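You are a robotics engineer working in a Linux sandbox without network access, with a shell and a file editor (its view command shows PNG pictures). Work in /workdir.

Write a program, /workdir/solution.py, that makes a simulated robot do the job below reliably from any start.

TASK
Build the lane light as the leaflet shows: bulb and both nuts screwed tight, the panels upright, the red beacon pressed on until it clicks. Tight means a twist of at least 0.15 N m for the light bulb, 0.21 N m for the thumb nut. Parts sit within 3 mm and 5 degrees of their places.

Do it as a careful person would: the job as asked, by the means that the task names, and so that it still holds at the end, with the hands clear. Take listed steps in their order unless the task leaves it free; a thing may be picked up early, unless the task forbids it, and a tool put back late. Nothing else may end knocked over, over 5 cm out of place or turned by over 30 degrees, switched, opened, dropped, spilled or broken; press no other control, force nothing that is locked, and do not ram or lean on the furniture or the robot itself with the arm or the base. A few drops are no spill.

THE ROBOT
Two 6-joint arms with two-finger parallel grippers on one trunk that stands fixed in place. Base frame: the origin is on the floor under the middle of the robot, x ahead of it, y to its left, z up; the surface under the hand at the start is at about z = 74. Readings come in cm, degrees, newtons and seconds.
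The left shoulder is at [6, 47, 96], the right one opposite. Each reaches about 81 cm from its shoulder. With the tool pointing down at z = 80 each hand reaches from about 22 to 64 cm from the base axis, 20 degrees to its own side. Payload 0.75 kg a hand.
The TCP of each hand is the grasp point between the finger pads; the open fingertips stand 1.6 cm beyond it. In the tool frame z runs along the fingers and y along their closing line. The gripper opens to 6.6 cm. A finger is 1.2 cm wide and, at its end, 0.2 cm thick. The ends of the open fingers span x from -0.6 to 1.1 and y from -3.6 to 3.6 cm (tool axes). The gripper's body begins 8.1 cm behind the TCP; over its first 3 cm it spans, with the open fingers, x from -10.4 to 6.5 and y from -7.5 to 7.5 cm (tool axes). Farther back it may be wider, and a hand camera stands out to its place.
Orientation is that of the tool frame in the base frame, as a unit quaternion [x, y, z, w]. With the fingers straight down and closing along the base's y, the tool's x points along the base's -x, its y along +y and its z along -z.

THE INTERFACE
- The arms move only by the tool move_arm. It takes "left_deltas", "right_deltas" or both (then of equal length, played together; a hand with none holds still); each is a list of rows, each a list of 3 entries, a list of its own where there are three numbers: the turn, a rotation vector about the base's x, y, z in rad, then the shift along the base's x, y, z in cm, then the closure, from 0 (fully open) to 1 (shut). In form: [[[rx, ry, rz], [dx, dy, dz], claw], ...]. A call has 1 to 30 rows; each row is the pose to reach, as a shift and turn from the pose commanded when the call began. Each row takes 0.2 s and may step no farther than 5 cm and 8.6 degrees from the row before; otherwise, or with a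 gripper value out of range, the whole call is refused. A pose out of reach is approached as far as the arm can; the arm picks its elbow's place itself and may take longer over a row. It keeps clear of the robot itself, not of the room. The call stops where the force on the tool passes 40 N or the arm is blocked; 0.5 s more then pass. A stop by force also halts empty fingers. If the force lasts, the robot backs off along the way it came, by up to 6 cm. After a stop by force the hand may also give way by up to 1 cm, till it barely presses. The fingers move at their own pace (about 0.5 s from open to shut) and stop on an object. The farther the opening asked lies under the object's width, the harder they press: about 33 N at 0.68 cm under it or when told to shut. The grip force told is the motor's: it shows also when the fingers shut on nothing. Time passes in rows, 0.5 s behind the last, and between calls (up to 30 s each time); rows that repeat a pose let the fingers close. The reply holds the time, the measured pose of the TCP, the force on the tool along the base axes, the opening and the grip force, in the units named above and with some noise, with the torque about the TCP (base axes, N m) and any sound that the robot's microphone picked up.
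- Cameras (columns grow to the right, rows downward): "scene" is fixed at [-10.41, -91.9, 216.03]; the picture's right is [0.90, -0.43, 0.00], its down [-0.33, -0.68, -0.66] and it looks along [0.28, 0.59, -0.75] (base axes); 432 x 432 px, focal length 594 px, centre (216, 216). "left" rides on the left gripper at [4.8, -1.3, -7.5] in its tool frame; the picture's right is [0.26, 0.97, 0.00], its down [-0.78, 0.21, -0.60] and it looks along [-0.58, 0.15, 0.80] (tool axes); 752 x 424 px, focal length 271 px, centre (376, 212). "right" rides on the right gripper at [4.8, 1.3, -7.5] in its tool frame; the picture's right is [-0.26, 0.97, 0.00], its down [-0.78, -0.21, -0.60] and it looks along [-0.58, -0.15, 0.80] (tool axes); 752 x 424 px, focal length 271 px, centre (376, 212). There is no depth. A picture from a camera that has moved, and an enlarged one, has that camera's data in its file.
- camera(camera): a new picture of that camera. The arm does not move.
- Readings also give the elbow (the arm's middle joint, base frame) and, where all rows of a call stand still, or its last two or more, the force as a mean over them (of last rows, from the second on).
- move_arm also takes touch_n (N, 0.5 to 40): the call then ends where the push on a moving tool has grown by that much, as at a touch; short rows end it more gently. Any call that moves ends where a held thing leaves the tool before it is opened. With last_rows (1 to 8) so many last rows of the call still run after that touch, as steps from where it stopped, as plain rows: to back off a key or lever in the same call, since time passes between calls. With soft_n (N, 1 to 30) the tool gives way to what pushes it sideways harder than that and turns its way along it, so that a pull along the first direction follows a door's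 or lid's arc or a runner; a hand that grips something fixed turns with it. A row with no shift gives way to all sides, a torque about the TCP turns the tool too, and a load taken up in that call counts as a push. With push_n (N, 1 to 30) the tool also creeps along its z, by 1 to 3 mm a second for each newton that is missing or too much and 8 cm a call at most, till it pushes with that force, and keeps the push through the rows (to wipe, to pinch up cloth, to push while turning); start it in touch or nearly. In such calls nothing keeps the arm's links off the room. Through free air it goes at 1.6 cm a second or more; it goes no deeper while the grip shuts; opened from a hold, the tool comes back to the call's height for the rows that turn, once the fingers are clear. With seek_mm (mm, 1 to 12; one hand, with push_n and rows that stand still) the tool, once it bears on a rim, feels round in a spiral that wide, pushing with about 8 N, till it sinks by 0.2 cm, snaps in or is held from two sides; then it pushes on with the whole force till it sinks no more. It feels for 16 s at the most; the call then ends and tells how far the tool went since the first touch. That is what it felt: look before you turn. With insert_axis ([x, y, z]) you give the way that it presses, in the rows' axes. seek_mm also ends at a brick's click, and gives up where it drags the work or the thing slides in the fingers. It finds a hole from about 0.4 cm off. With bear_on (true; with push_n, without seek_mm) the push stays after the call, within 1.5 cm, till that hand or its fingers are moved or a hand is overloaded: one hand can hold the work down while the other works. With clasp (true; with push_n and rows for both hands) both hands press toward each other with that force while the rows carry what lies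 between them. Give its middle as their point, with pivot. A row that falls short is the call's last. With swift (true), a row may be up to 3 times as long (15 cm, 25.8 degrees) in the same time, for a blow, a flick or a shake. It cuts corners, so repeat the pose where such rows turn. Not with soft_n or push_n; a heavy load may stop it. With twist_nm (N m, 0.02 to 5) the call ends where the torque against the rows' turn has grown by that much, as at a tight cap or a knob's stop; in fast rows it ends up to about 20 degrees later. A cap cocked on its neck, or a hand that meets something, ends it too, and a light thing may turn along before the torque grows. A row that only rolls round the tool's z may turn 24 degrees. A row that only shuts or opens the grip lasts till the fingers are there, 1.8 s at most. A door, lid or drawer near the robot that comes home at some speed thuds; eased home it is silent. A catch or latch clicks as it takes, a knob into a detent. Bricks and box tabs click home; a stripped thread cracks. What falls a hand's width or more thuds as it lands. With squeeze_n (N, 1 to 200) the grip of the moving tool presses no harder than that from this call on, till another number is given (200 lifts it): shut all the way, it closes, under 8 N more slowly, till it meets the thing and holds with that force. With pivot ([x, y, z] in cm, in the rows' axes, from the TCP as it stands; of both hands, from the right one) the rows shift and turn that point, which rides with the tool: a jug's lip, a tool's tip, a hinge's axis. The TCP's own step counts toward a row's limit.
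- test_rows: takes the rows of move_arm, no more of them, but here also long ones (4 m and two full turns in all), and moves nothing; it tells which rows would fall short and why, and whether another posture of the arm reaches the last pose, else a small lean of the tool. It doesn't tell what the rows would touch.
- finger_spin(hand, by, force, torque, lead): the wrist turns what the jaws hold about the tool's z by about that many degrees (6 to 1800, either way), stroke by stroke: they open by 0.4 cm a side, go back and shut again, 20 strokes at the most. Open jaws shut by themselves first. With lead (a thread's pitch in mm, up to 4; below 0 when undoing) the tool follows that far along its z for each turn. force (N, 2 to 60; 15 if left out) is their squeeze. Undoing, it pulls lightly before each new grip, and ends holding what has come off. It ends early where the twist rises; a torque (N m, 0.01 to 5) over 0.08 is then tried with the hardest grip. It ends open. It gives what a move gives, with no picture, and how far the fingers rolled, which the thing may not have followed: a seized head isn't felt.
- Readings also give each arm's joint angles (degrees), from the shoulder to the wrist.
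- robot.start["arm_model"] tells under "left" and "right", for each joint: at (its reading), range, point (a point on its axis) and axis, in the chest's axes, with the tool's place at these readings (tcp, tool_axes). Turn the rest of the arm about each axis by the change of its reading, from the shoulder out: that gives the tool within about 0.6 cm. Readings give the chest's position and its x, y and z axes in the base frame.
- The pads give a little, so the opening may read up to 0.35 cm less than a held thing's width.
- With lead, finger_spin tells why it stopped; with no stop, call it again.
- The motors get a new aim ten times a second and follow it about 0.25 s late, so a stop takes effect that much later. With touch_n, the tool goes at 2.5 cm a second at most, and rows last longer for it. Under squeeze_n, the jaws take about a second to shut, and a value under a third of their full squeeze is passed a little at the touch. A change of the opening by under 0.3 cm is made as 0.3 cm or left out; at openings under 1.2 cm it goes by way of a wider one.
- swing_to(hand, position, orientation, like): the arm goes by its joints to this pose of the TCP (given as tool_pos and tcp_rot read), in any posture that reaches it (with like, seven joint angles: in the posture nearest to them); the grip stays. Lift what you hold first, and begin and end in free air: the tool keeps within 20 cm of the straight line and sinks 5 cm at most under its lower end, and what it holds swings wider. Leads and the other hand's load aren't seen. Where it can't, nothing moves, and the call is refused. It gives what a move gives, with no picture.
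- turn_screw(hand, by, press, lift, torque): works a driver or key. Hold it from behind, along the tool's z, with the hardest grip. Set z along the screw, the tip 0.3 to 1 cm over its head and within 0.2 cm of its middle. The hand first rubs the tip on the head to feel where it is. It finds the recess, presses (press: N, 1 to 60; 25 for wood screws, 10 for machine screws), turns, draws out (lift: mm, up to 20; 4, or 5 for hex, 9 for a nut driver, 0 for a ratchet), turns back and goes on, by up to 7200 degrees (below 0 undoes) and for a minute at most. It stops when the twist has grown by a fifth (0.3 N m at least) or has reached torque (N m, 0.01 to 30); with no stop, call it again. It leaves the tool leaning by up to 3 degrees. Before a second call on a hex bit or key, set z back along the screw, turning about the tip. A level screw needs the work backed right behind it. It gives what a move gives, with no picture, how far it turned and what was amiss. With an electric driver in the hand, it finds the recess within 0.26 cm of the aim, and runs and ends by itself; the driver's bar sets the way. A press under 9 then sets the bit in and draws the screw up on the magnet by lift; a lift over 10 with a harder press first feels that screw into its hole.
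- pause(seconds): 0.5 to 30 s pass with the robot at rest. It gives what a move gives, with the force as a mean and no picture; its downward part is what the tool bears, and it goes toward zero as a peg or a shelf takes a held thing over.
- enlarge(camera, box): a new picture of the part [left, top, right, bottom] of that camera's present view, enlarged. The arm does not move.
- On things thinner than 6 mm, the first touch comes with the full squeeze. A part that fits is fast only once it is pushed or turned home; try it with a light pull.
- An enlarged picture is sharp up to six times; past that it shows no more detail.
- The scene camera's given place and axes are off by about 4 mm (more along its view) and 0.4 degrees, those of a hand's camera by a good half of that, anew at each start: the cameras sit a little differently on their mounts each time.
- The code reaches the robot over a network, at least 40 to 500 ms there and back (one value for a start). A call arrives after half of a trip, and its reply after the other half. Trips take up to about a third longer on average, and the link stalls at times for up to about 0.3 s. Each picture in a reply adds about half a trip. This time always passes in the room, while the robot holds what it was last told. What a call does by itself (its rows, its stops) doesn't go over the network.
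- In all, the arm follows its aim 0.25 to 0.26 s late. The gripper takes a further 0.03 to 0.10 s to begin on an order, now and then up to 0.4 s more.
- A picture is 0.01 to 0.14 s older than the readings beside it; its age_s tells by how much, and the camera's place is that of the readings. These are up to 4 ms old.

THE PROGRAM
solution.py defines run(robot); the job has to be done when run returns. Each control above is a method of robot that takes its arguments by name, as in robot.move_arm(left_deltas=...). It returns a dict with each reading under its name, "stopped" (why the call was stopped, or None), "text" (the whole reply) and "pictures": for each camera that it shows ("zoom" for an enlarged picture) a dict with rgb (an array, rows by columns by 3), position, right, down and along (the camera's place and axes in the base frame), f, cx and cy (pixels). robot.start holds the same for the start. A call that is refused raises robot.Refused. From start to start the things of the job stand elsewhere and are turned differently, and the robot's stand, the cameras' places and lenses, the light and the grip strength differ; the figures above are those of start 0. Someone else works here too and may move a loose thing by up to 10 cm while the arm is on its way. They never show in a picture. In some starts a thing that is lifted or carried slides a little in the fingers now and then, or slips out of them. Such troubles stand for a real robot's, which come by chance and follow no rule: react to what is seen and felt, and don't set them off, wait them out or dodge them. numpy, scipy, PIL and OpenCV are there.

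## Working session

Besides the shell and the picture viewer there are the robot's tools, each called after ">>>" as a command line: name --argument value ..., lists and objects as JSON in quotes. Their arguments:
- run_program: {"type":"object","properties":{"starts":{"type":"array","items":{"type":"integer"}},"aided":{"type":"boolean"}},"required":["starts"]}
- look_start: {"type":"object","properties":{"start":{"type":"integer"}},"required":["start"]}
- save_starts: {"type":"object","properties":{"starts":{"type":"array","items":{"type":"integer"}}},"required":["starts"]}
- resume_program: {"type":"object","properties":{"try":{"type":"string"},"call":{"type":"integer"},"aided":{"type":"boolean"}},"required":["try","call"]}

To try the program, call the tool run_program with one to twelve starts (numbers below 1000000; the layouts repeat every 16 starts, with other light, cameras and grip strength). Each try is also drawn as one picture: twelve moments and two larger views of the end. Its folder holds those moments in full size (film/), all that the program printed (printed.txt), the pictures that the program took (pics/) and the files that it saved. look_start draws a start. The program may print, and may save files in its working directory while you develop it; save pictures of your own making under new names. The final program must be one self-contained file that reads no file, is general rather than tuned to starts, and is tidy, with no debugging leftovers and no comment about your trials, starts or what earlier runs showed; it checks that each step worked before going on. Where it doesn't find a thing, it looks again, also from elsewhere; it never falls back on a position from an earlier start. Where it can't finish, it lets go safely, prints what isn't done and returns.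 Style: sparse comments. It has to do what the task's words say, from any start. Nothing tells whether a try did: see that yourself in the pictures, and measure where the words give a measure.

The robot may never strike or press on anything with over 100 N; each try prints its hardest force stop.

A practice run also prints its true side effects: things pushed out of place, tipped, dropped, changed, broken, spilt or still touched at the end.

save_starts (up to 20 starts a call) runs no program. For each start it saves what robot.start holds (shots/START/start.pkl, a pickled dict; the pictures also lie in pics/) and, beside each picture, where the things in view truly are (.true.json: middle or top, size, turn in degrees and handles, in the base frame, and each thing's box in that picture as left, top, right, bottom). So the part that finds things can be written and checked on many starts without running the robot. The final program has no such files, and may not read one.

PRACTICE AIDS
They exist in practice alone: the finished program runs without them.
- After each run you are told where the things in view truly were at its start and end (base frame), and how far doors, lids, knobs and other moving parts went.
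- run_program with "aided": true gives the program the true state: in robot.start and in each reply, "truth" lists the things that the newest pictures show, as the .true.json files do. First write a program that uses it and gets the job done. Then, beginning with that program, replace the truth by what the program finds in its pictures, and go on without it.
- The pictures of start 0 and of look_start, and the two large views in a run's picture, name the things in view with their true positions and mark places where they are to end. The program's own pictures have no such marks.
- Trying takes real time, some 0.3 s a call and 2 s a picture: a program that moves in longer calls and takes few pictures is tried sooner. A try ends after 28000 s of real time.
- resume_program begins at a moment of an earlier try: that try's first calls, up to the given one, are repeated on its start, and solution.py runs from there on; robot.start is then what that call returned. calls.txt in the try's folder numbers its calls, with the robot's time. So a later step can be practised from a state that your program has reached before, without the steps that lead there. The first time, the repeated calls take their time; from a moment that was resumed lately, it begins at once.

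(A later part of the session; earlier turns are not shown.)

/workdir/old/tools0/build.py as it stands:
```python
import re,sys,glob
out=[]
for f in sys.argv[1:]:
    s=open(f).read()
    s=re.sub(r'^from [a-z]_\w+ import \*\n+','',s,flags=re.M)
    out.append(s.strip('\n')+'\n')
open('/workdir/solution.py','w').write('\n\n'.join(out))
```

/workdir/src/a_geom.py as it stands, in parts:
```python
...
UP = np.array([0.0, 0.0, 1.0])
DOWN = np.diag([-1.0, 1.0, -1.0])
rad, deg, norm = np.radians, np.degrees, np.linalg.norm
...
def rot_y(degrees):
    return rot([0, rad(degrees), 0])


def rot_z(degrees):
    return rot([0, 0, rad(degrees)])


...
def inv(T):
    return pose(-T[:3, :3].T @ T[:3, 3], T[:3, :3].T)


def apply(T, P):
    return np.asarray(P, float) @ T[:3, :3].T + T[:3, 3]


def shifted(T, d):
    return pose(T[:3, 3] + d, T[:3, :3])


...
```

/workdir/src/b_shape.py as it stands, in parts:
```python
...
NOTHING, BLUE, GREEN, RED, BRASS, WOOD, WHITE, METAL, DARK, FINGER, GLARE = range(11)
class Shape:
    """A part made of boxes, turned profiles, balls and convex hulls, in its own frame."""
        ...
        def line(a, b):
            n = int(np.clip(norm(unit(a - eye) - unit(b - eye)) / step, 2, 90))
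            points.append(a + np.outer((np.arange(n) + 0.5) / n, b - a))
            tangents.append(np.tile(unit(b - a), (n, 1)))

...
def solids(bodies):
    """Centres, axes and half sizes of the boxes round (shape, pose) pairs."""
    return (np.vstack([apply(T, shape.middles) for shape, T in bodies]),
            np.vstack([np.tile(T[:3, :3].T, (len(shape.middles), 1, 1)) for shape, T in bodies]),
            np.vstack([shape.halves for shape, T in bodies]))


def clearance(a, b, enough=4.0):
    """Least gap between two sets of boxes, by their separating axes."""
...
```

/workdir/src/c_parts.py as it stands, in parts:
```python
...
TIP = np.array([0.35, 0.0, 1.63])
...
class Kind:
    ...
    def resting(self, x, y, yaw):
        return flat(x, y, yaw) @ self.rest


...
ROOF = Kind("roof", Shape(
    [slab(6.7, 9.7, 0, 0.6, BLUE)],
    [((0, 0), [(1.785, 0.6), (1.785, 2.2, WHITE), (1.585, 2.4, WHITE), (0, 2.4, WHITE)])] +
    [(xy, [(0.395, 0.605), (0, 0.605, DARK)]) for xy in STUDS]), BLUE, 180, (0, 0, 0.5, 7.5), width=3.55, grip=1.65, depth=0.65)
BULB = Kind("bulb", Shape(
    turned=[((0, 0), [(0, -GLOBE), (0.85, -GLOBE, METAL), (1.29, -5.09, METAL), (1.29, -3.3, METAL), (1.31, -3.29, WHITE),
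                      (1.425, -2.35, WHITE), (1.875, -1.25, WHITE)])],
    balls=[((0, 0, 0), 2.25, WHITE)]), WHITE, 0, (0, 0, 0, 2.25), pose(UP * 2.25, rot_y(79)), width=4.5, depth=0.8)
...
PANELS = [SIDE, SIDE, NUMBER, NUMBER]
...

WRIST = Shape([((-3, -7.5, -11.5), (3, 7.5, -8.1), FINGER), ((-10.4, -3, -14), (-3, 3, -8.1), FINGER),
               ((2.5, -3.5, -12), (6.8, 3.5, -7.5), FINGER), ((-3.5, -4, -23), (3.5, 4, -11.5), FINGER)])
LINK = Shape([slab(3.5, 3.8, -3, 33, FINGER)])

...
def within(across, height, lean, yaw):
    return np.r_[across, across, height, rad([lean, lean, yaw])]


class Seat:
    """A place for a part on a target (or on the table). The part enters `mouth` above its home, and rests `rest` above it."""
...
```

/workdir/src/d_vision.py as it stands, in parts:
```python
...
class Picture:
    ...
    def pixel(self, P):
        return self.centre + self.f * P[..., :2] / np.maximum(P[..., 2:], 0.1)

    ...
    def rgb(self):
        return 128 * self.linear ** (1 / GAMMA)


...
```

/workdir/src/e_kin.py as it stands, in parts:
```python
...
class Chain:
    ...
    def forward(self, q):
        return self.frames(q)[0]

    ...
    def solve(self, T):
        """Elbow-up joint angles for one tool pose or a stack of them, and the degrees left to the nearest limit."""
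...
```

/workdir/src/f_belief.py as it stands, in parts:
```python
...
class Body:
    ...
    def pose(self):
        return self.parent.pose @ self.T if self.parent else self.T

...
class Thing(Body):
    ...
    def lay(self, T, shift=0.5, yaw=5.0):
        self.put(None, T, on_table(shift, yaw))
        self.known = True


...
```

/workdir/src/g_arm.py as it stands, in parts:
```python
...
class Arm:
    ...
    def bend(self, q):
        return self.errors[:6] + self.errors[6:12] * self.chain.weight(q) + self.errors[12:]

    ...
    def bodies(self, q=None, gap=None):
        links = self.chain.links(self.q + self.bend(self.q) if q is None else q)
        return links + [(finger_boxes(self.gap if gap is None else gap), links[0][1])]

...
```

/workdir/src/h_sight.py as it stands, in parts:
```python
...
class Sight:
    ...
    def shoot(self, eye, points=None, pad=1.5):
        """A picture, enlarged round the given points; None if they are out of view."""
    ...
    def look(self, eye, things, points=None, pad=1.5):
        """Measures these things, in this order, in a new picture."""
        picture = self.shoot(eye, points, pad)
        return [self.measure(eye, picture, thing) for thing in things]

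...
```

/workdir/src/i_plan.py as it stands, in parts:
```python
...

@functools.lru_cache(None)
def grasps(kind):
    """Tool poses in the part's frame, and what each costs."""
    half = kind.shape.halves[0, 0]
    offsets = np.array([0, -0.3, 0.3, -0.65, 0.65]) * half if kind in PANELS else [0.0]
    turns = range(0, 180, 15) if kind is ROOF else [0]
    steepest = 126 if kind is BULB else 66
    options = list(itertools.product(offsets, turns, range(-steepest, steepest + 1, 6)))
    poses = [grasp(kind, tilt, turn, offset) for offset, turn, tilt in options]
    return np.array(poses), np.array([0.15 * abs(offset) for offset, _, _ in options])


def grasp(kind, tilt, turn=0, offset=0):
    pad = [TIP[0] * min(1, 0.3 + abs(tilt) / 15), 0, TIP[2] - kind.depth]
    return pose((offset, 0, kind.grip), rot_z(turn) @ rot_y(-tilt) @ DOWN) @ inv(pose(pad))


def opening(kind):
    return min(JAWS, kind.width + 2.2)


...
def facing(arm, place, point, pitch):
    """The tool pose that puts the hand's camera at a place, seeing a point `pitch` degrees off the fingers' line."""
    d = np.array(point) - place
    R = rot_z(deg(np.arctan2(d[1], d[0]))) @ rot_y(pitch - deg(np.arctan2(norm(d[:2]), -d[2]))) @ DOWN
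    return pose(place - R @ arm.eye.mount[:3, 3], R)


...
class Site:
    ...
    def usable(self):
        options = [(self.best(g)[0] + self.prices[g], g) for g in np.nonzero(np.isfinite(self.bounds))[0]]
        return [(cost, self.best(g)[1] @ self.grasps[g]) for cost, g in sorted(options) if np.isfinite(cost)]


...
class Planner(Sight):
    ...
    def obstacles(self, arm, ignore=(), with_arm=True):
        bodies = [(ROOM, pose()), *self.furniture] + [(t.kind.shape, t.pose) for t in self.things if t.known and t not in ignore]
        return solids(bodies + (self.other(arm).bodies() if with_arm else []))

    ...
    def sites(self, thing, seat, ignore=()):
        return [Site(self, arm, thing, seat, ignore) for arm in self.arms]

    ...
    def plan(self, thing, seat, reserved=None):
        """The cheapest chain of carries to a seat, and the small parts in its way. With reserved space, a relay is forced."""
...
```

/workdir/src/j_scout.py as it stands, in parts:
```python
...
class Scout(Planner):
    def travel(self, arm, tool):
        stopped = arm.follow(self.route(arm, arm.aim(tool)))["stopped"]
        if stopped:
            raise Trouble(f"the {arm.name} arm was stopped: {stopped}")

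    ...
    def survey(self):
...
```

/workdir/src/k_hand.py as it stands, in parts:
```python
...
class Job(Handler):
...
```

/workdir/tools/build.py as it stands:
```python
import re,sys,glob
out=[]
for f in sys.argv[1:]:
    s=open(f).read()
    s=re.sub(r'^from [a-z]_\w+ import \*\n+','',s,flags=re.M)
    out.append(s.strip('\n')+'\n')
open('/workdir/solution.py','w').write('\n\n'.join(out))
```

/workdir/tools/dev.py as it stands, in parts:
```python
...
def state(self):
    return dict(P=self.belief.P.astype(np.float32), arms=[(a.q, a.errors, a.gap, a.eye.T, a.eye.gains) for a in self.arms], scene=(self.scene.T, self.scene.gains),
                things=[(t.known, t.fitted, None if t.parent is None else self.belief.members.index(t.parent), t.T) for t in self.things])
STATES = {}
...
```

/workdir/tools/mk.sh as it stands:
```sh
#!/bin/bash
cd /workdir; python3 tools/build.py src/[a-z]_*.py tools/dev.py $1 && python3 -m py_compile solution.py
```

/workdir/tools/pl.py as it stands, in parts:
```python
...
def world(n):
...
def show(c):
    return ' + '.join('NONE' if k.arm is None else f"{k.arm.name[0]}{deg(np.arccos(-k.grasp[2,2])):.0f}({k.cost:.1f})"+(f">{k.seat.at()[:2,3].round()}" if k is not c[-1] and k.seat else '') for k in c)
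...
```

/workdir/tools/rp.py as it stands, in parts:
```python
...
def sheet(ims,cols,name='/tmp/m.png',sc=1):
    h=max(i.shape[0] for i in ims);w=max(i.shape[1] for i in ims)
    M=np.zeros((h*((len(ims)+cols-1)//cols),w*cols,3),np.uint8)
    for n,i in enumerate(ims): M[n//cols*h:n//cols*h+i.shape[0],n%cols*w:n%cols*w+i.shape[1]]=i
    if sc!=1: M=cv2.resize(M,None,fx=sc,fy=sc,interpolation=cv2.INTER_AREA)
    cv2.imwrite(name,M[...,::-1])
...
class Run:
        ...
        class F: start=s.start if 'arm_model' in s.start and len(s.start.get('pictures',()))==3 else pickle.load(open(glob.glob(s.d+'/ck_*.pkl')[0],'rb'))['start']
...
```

View /tmp/m.png

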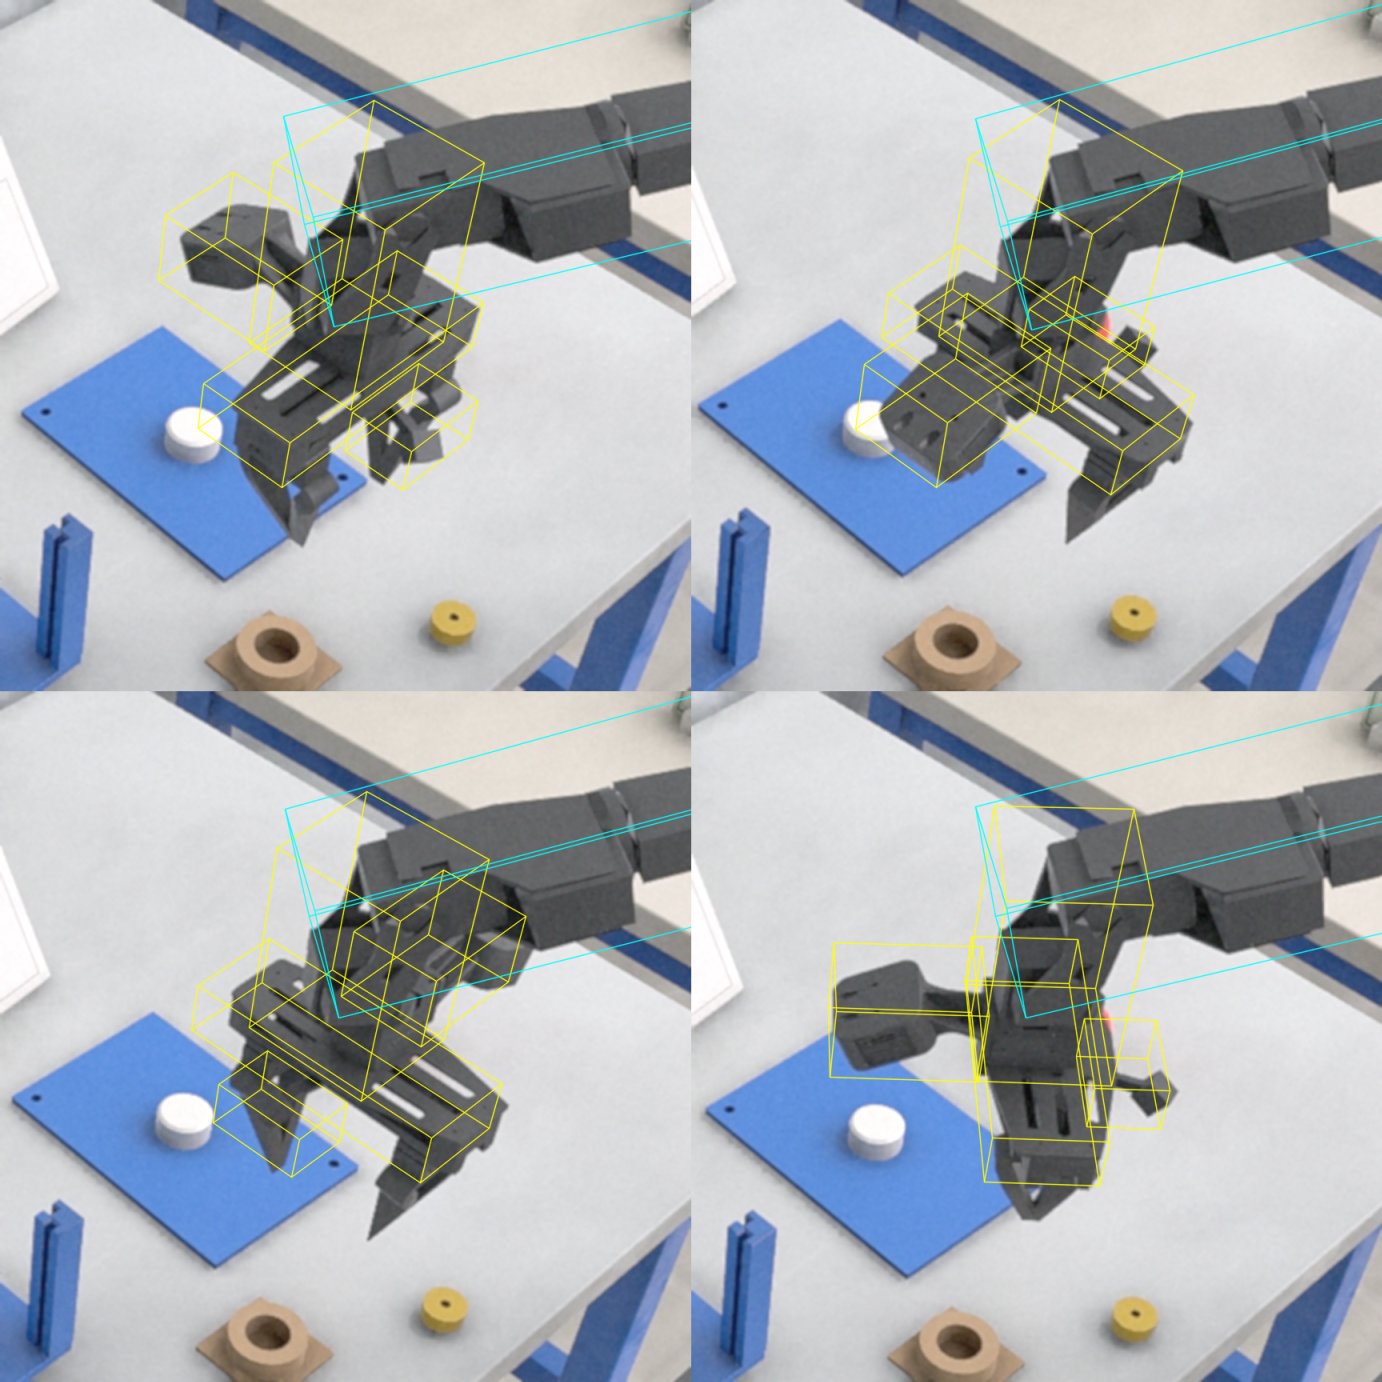

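```bash
cd /workdir; python3 - <<'E'
s=open('src/c_parts.py').read()
a=s.index('WRIST = Shape');b=s.index('LINK = Shape')
s=s[:a]+'''WRIST = Shape([((-2.8, -7.5, -11.2), (2.8, 7.5, -8.1), FINGER), ((-10.4, -2.6, -14.6), (-3, 2.6, -9.6), FINGER),
               ((2.8, -2.5, -9.5), (6.5, 2.5, -6.5), FINGER), ((-3.3, -3.6, -22.5), (3.3, 3.6, -11.2), FINGER)])
'''+s[b:]
open('src/c_parts.py','w').write(s)
s=open('src/i_plan.py').read()
a=s.index('@functools');b=s.index('def opening')
s=s[:a]+'''@functools.lru_cache(None)
def grasps(kind):
    """Tool poses in the part's frame, and what each costs."""
    offsets = np.array([0, -0.3, 0.3, -0.65, 0.65]) * kind.shape.halves[0, 0] if kind in PANELS else [0.0]
    turns = range(0, 180, 15) if kind is ROOF else [0]
    tilts, skews = (range(-126, 127, 9), (0, -20, 20, -40, 40)) if kind is BULB else (range(-66, 67, 6), [0])
    options = list(itertools.product(tilts, turns, offsets, skews))
    return (np.array([grasp(kind, *option) for option in options]),
            np.array([0.15 * abs(offset) + 0.05 * abs(skew) for _, _, offset, skew in options]))


def grasp(kind, tilt, turn=0, offset=0, skew=0):
    pad = [TIP[0] * min(1, 0.3 + abs(tilt) / 15), 0, TIP[2] - kind.depth]
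    return pose((offset, 0, kind.grip), rot_z(turn) @ rot_y(-tilt) @ DOWN @ rot_z(skew)) @ inv(pose(pad))


'''+s[b:]
open('src/i_plan.py','w').write(s)
E
cat > /tmp/d.py <<'E'
import sys;sys.path.insert(0,'/workdir/tools')
from pl import *
for n in map(int,sys.argv[1:]):
    j=world(n);t=j.bulb
    for yaw in range(0,360,45):
        t.lay(BULB.resting(*t.pose[:2,3],yaw));t0=time.time();u=len(j.sites(t,Seat(None,t.pose))[0].usable())
        print(n,yaw,u,show(j.plan(t,Seat(j.lamp,pose(UP*5.95),2.05,.9))[0]) if u else '',round(time.time()-t0))
E
python3 /tmp/d.py 1 > /tmp/a.txt & python3 /tmp/d.py 15; wait; cat /tmp/a.txt
```

```text
15 0 0  0
15 45 0  0
15 90 0  0
15 135 0  0
15 180 0  0
15 225 0  0
15 270 0  0
15 315 0  0
1 0 0  0
1 45 0  0
1 90 0  0
1 135 0  0
1 180 0  0
1 225 0  0
1 270 0  0
1 315 0  0
```

```bash
cd /workdir; cat > /tmp/d.py <<'E'
import sys;sys.path.insert(0,'/workdir/tools')
from pl import *
for n in (1,15):
    j=world(n);t=j.bulb;F=j.furniture[0]
    for back in (0,2,4,6,30):
        j.furniture=[(F[0],shifted(F[1],[back,0,0]))];o=[]
        for yaw in range(0,360,45):
            t.lay(BULB.resting(*t.pose[:2,3],yaw));s=j.sites(t,Seat(None,t.pose))[0];o.append((int(np.isfinite(s.bounds).sum()),len(s.usable())))
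        print(n,back,o)
E
python3 /tmp/d.py; python3 - <<'E'
import cv2,numpy as np,glob
ims=[cv2.resize(cv2.imread(f'/workdir/shots/{n}/pics/000_scene.png')[y:y+230,x:x+230],None,fx=4,fy=4,interpolation=cv2.INTER_CUBIC) for n,x,y in ((1,150,100),(15,40,130))]
cv2.imwrite('/tmp/m.png',np.hstack(ims))
E
```

```text
1 0 [(50, 0), (83, 0), (93, 0), (85, 0), (85, 0), (100, 0), (80, 0), (50, 0)]
1 2 [(50, 0), (83, 0), (93, 0), (85, 0), (85, 0), (100, 0), (80, 0), (50, 0)]
1 4 [(50, 0), (83, 0), (93, 0), (85, 0), (85, 0), (100, 0), (80, 0), (50, 0)]
1 6 [(50, 0), (83, 0), (93, 0), (85, 0), (85, 0), (100, 0), (80, 0), (50, 0)]
1 30 [(50, 0), (83, 0), (93, 0), (85, 0), (85, 0), (100, 0), (80, 0), (50, 0)]
15 0 [(11, 0), (20, 0), (19, 0), (29, 0), (27, 0), (25, 0), (29, 0), (11, 0)]
15 2 [(11, 0), (20, 0), (19, 0), (29, 0), (27, 0), (25, 0), (29, 0), (11, 0)]
15 4 [(11, 0), (20, 0), (19, 0), (29, 0), (27, 0), (25, 0), (29, 0), (11, 0)]
15 6 [(11, 0), (20, 0), (19, 0), (29, 0), (27, 0), (25, 0), (29, 0), (11, 0)]
15 30 [(11, 0), (20, 0), (19, 0), (29, 0), (27, 0), (25, 0), (29, 0), (11, 0)]
```

View /tmp/m.png

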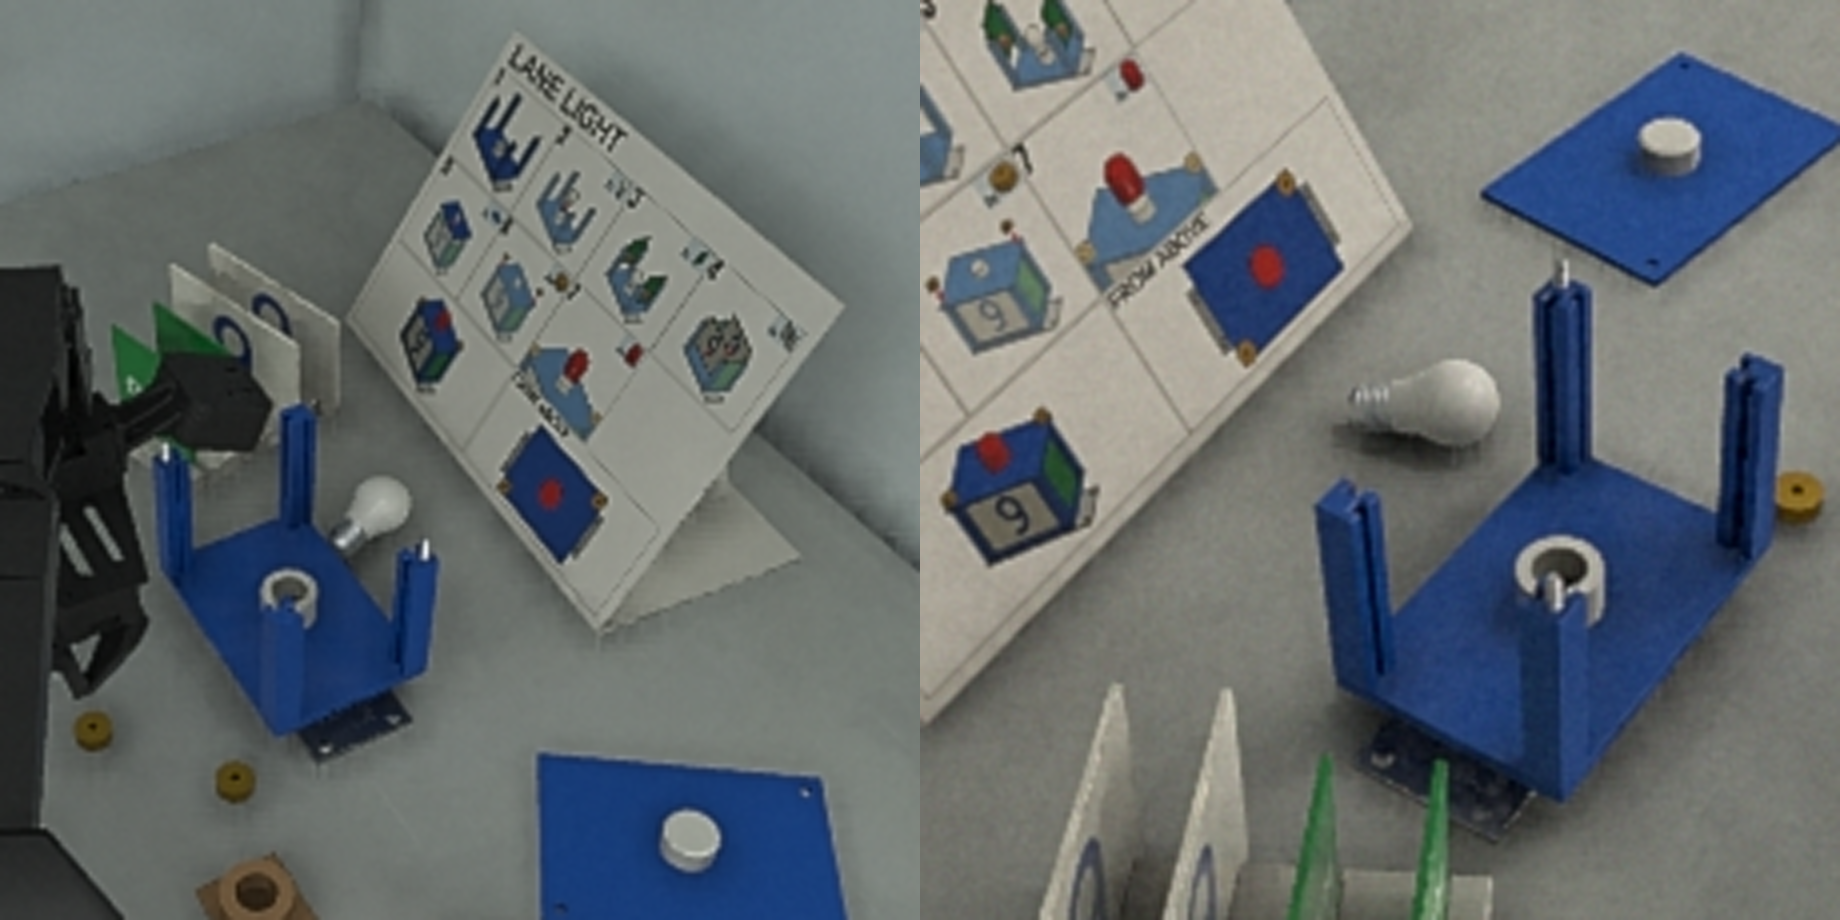

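```bash
cd /workdir; grep -h "find.*True" runs/008_start15/log.txt 2>/dev/null | head; cat > /tmp/d.py <<'E'
import sys;sys.path.insert(0,'/workdir/tools')
from pl import *
import e_kin
e_kin.LONGEST=60.3
rng=np.random.default_rng(0)
for n,yaw in ((1,18),(15,225)):
    j=world(n);t=j.bulb;c=t.pose[:2,3]+1.62*rot_z(yaw)[:2,0]
    t.lay(BULB.resting(*c,yaw));arm=j.arms[0];F=j.furniture[0];j.furniture=[(F[0],shifted(F[1],[2,0,0]))]
    ob=j.obstacles(arm,[t],False)
    for name,at,dep,gap in (('globe',0,.6,5.8),('cap',-4.0,.5,4)):
        Rs=Rotation.random(150000,random_state=0).as_matrix();ax=t.pose[:3,2]
        Rs=Rs[(Rs[:,2,2]<-.1)&(np.abs(Rs[:,:,1]@ax)<(.7 if at==0 else .15))]
        T=np.tile(np.eye(4),(len(Rs),1,1));T[:,:3,:3]=Rs;T[:,:3,3]=apply(t.pose,(0,0,at))-Rs@[.35,0,TIP[2]-dep]
        q,room=arm.chain.solve(T);ok=np.nonzero(room>0)[0][:5000];res=[]
        for i in ok:
            *l,f=arm.bodies(q[i],gap);res.append((min(clearance(solids(l),ob),clearance(solids([f]),ob)+.5),i))
        res.sort(reverse=True);print(n,name,c,len(ok))
        for s,i in res[:5]: print('   ',round(s,2),'z',Rs[i][:,2],'y',Rs[i][:,1],'room',room[i].round(1),'skew',round(deg(np.arcsin(Rs[i][:,1]@ax))),q[i].round())
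E
python3 /tmp/d.py
```

```text
[15]   find scene base True 1 pics 1.0s [51.52 18.24 75.  ] -0.11
[18]   find scene bulb holder True 1 pics 0.6s [37.69  0.81 74.  ] -0.21
[27]   find scene thumb nut True 1 pics 0.2s [45.61  5.78 74.  ] -0.00
[29]   find left roof True 1 pics 0.8s [ 65.52 -15.63  74.  ] 172.17
[30]   find left beacon True 1 pics 0.2s [ 45.67 -19.86  74.  ] -0.02
[44]   find right bulb True 4 pics 3.0s [61.4   4.55 76.25] -147.66
1 globe [63.44 21.2 ] 5000
    0.02 z [ 0.09 -0.66 -0.75] y [-0.07 -0.75  0.66] room 3.5 skew -10 [ 12.  62.  53.  47.  59. 166.]
    -0.01 z [ 0.17 -0.66 -0.74] y [ 0.02 -0.74  0.67] room 3.8 skew -5 [ 13.  59.  61.  51.  51. 167.]
    -0.08 z [ 0.04 -0.71 -0.71] y [-0.03 -0.71  0.71] room 0.4 skew -6 [ 11.  66.  48.  50.  64. 168.]
    -0.1 z [ 0.18 -0.69 -0.7 ] y [ 0.02 -0.71  0.7 ] room 7.1 skew -4 [ 12.  59.  62.  55.  51. 164.]
    -0.12 z [ 0.12 -0.69 -0.71] y [-0.14 -0.72  0.68] room 4.7 skew -13 [ 12.  61.  57.  52.  56. 158.]
1 cap [63.44 21.2 ] 2448
    -0.39 z [ 0.35  0.26 -0.9 ] y [ 0.45 -0.89 -0.09] room 6.4 skew 8 [  35.   60.   53.  -28.   62. -107.]
    -0.4 z [ 0.42  0.24 -0.88] y [-0.43  0.9   0.04] room 8.9 skew -7 [ 35.  57.  59. -32.  56.  77.]
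    -0.4 z [ 0.39  0.28 -0.88] y [ 0.36 -0.92 -0.14] room 7.0 skew 2 [  36.   59.   56.  -32.   60. -110.]
    -0.41 z [ 0.38  0.23 -0.89] y [-0.45  0.89  0.04] room 8.2 skew -8 [ 35.  58.  57. -29.  58.  75.]
    -0.43 z [ 0.42  0.31 -0.85] y [ 0.4  -0.91 -0.13] room 7.0 skew 4 [  37.   59.   57.  -36.   60. -104.]
15 globe [64.05  9.25] 3681
    -0.08 z [ 0.3  -0.63 -0.71] y [ 0.28 -0.65  0.7 ] room 1.6 skew 23 [  26.   64.   50.   46.   37. -161.]
    -0.37 z [ 0.31 -0.53 -0.79] y [ 0.   -0.83  0.56] room 1.4 skew 43 [  28.   65.   46.   31.   39. -166.]
    -0.41 z [ 0.35 -0.63 -0.7 ] y [ 0.23 -0.67  0.71] room 3.1 skew 26 [  26.   63.   54.   48.   33. -166.]
    -0.45 z [ 0.35 -0.53 -0.78] y [ 0.07 -0.81  0.58] room 2.8 skew 38 [  28.   63.   50.   31.   36. -162.]
    -0.45 z [ 0.31 -0.61 -0.73] y [ 0.31 -0.66  0.68] room 2.0 skew 22 [  26.   64.   50.   43.   37. -156.]
15 cap [64.05  9.25] 383
    0.03 z [ 0.46 -0.45 -0.77] y [-0.54  0.55 -0.64] room 1.2 skew -8 [26. 65. 48. 23. 31. 55.]
    -0.01 z [ 0.46 -0.48 -0.75] y [-0.52  0.54 -0.66] room 1.6 skew -8 [26. 64. 50. 29. 29. 49.]
    -0.02 z [ 0.5  -0.43 -0.75] y [-0.56  0.5  -0.66] room 2.7 skew -5 [27. 63. 52. 21. 26. 59.]
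    -0.22 z [ 0.46 -0.37 -0.81] y [-0.69  0.43 -0.59] room 0.2 skew 4 [28. 66. 44. 12. 35. 77.]
    -0.28 z [ 0.5  -0.46 -0.73] y [-0.51  0.52 -0.68] room 3.0 skew -8 [26. 63. 53. 28. 24. 50.]
```

```bash
cd /workdir; cat > /tmp/x9.py <<'E'
@traced
def run(robot):
    j=Job(robot);j.survey()
    L,R=j.arms;L.claw=0;R.claw=0
    j.travel(L,facing(L,np.array([26.,22,108]),np.array([38.,-10,105]),14))
    j.look(L.eye,[j.lamp])
    for k,yaw in enumerate(range(-150,151,25)):
        j.travel(R,pose((38,-12,95),rot_z(yaw+45)@DOWN))
        for e in (L.eye,j.scene):
            p=j.shoot(e,apply(R.pose,[(0,0,2),(0,0,-22)]),7);STATES[p.n]=state(j)
E
tools/mk.sh /tmp/x9.py
```

```text
(no output)
```

>>> run_program --starts '[15]'

```text
start 15: the program ran to its end; ended at 116 s after 73 calls; force stops 0; side effects: none; picture: runs/021_start15/film.png
truly, at the start (base frame, cm): side panel middle [44.1, 38.8, 79.9], turned -61.0 degrees; number panel middle [52.0, 43.2, 79.9], turned -61.0 degrees; side panel middle [48.0, 41.0, 79.9], turned -61.0 degrees; number panel middle [55.9, 45.3, 79.9], turned -61.0 degrees; lamp roof middle [66.7, -16.5, 75.2], turned 83.0 degrees; light bulb middle [65.2, 10.4, 75.9], turned 26.0 degrees; thumb nut middle [46.0, 5.0, 74.7], turned -148.0 degrees; thumb nut middle [33.6, -30.2, 74.7], turned -79.0 degrees; red beacon middle [46.7, -21.2, 76.4], turned -143.0 degrees; bulb holder middle [38.0, 0.0, 75.0], turned -90.0 degrees
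truly, at the end (base frame, cm): side panel middle [44.1, 38.8, 79.9], turned -61.0 degrees; number panel middle [52.0, 43.2, 79.9], turned -61.0 degrees; side panel middle [48.0, 41.0, 79.9], turned -61.0 degrees; number panel middle [55.9, 45.3, 79.9], turned -61.0 degrees; lamp roof middle [66.7, -16.5, 75.2], turned 83.0 degrees; light bulb middle [65.2, 10.4, 75.9], turned 26.0 degrees; thumb nut middle [46.0, 5.0, 74.7], turned -148.0 degrees; thumb nut middle [33.6, -30.2, 74.7], turned -79.0 degrees; red beacon middle [46.7, -21.2, 76.4], turned -143.0 degrees; bulb holder middle [38.0, 0.0, 75.0], turned -90.0 degrees
```

```bash
cd /workdir; grep -E "find|see" runs/021_start15/log.txt | cut -c1-110; cat > /tmp/d.py <<'E'
import sys;sys.path.insert(0,'/workdir/tools')
from rp import *
R=Run('021/15');ns=[n for n in sorted(R.states) if n>=36 and R.calls[n][1] in('enlarge','camera')][-26:]
g=np.mgrid[-12:8:.25,-9:9:.25,-24:2.5:.25].reshape(3,-1).T
votes=np.zeros((2,len(g)));ims=[]
for n in ns:
    j,eye,pic=R.at(n);a=j.arms[1];lum=pic.rgb.mean(2)
    bright=cv2.erode((lum>78).astype(np.uint8),np.ones((2,2),np.uint8))
    T=inv(eye.pose)@a.pose
    q0=(a.q+a.bend(a.q))*[1,1,1,1,1,0]
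    for k,X in enumerate((T,inv(eye.pose)@a.chain.forward(q0))):
        uv=pic.pixel(apply(X,g));ok=pic.within(uv);c=uv[ok].astype(int);votes[k,ok]+=bright[c[:,1],c[:,0]]
    if n in ns[4:8]: ims.append(np.clip(pic.rgb*1.2,0,255).astype(np.uint8))
sh=(80,72,106);out=[]
for k in (0,1):
    V=(votes[k]<2).reshape(sh)
    for ax in (1,0):
        P=V.any(ax).T;im=cv2.resize(np.dstack([255-200*P.astype(np.uint8)]*3),None,fx=6,fy=6,interpolation=0);lo=(-12,-9)[1-ax]
        for v in range(-24,3,2): cv2.line(im,(0,(v+24)*24),(999,(v+24)*24),(255,0,0),1);cv2.putText(im,str(v),(0,(v+24)*24-2),0,.45,(255,0,0))
        for v in range(-12,10,2): cv2.line(im,((v-lo)*24,0),((v-lo)*24,999),(255,0,0),1);cv2.putText(im,str(v),((v-lo)*24+2,630),0,.45,(0,0,255))
        out.append(im)
sheet(out+[cv2.resize(i,None,fx=.62,fy=.62) for i in ims],4)
V=(votes[0]<2).reshape(sh)
for z in np.arange(-14,-5,.75):
    S=V[:,:,int((z+24)*4)];print(z,[(y,(np.nonzero(S[:,int((y+9)*4)])[0][[0,-1]]/4-12).tolist() if S[:,int((y+9)*4)].any() else None) for y in (0,2.5,4.5,6.5)])
E
python3 /tmp/d.py
```

```text
[15]   find scene base True 2 pics 1.4s [50.93 19.01 77.  ] -0.02
[16]   find scene panel rack True 1 pics 0.5s [50.27 42.07 74.  ] -61.34
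[17]   find scene bulb holder True 1 pics 0.4s [37.97 -0.13 74.  ] -0.09
[18]   find scene roof True 1 pics 0.3s [ 66.56 -16.54  74.  ] 173.13
[22]   find scene beacon True 4 pics 1.0s [ 46.54 -21.09  74.  ] 0.03
[23]   find scene bulb True 1 pics 1.9s [63.57  9.77 76.25] -154.51
[24]   find scene thumb nut True 1 pics 0.3s [45.79  5.11 74.  ] 0.00
[25]   find scene thumb nut True 1 pics 0.3s [ 33.43 -30.02  74.  ] 0.01
[27]     see left base ok 120/129 [ 0.25 -0.48  0.39 -0.6  -0.28  0.13] 0.3s
[27]     see left roof ok 25/26 [-0.09  0.07 -0.01  0.05 -0.   -0.06] 0.0s
[27]     see left bulb holder ok 36/37 [-0.01 -0.02 -0.01 -0.    0.01  0.  ] 0.0s
[28]     see left base ok 249/262 [ 0.06 -0.04 -0.05 -0.03  0.12 -0.16] 0.0s
[30]     see right base ok 88/116 [-1.93 -0.72 -2.54 -1.74  0.75  1.37] 1.2s
[30]     see right roof ok 62/63 [-0.11 -0.01  0.07 -0.06  0.05 -0.05] 0.1s
[30]     see right bulb holder ok 27/28 [-0.02  0.07  0.02 -0.04  0.09 -0.02] 0.0s
[31]     see right base ok 255/266 [ 0.   -0.02 -0.12 -0.31  0.11  0.05] 0.1s
[33]     see left base NO 0/0 [0. 0. 0. 0. 0. 0.] 0.0s
-14.0 [(0, [-1.25, 1.25]), (2.5, None), (4.5, None), (6.5, None)]
-13.25 [(0, [-8.25, 1.5]), (2.5, [-6.75, -4.5]), (4.5, None), (6.5, None)]
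-12.5 [(0, [-9.5, 1.25]), (2.5, [-8.5, -3.25]), (4.5, None), (6.5, None)]
-11.75 [(0, [-11.0, 1.25]), (2.5, [-9.5, -6.5]), (4.5, None), (6.5, None)]
-11.0 [(0, [-11.0, 1.25]), (2.5, [-9.25, -7.5]), (4.5, None), (6.5, None)]
-10.25 [(0, [-10.75, 1.75]), (2.5, [-9.5, -9.25]), (4.5, None), (6.5, None)]
-9.5 [(0, [-4.0, 2.5]), (2.5, [-3.5, 2.5]), (4.5, [-2.75, 2.0]), (6.5, [-2.5, 2.0])]
-8.75 [(0, [-3.5, 5.0]), (2.5, [1.25, 5.0]), (4.5, [-2.0, 1.25]), (6.5, [-2.0, 2.0])]
-8.0 [(0, [-2.0, 4.75]), (2.5, [-2.0, 2.5]), (4.5, [-2.5, 3.0]), (6.5, [-2.0, 1.75])]
-7.25 [(0, [-1.75, 2.0]), (2.5, [-0.5, 4.0]), (4.5, [-2.0, 1.75]), (6.5, [-1.0, 1.5])]
-6.5 [(0, [1.25, 1.5]), (2.5, None), (4.5, [-2.0, 2.75]), (6.5, [0.0, 0.75])]
-5.75 [(0, None), (2.5, None), (4.5, [-3.5, 2.75]), (6.5, [1.75, 1.75])]
```

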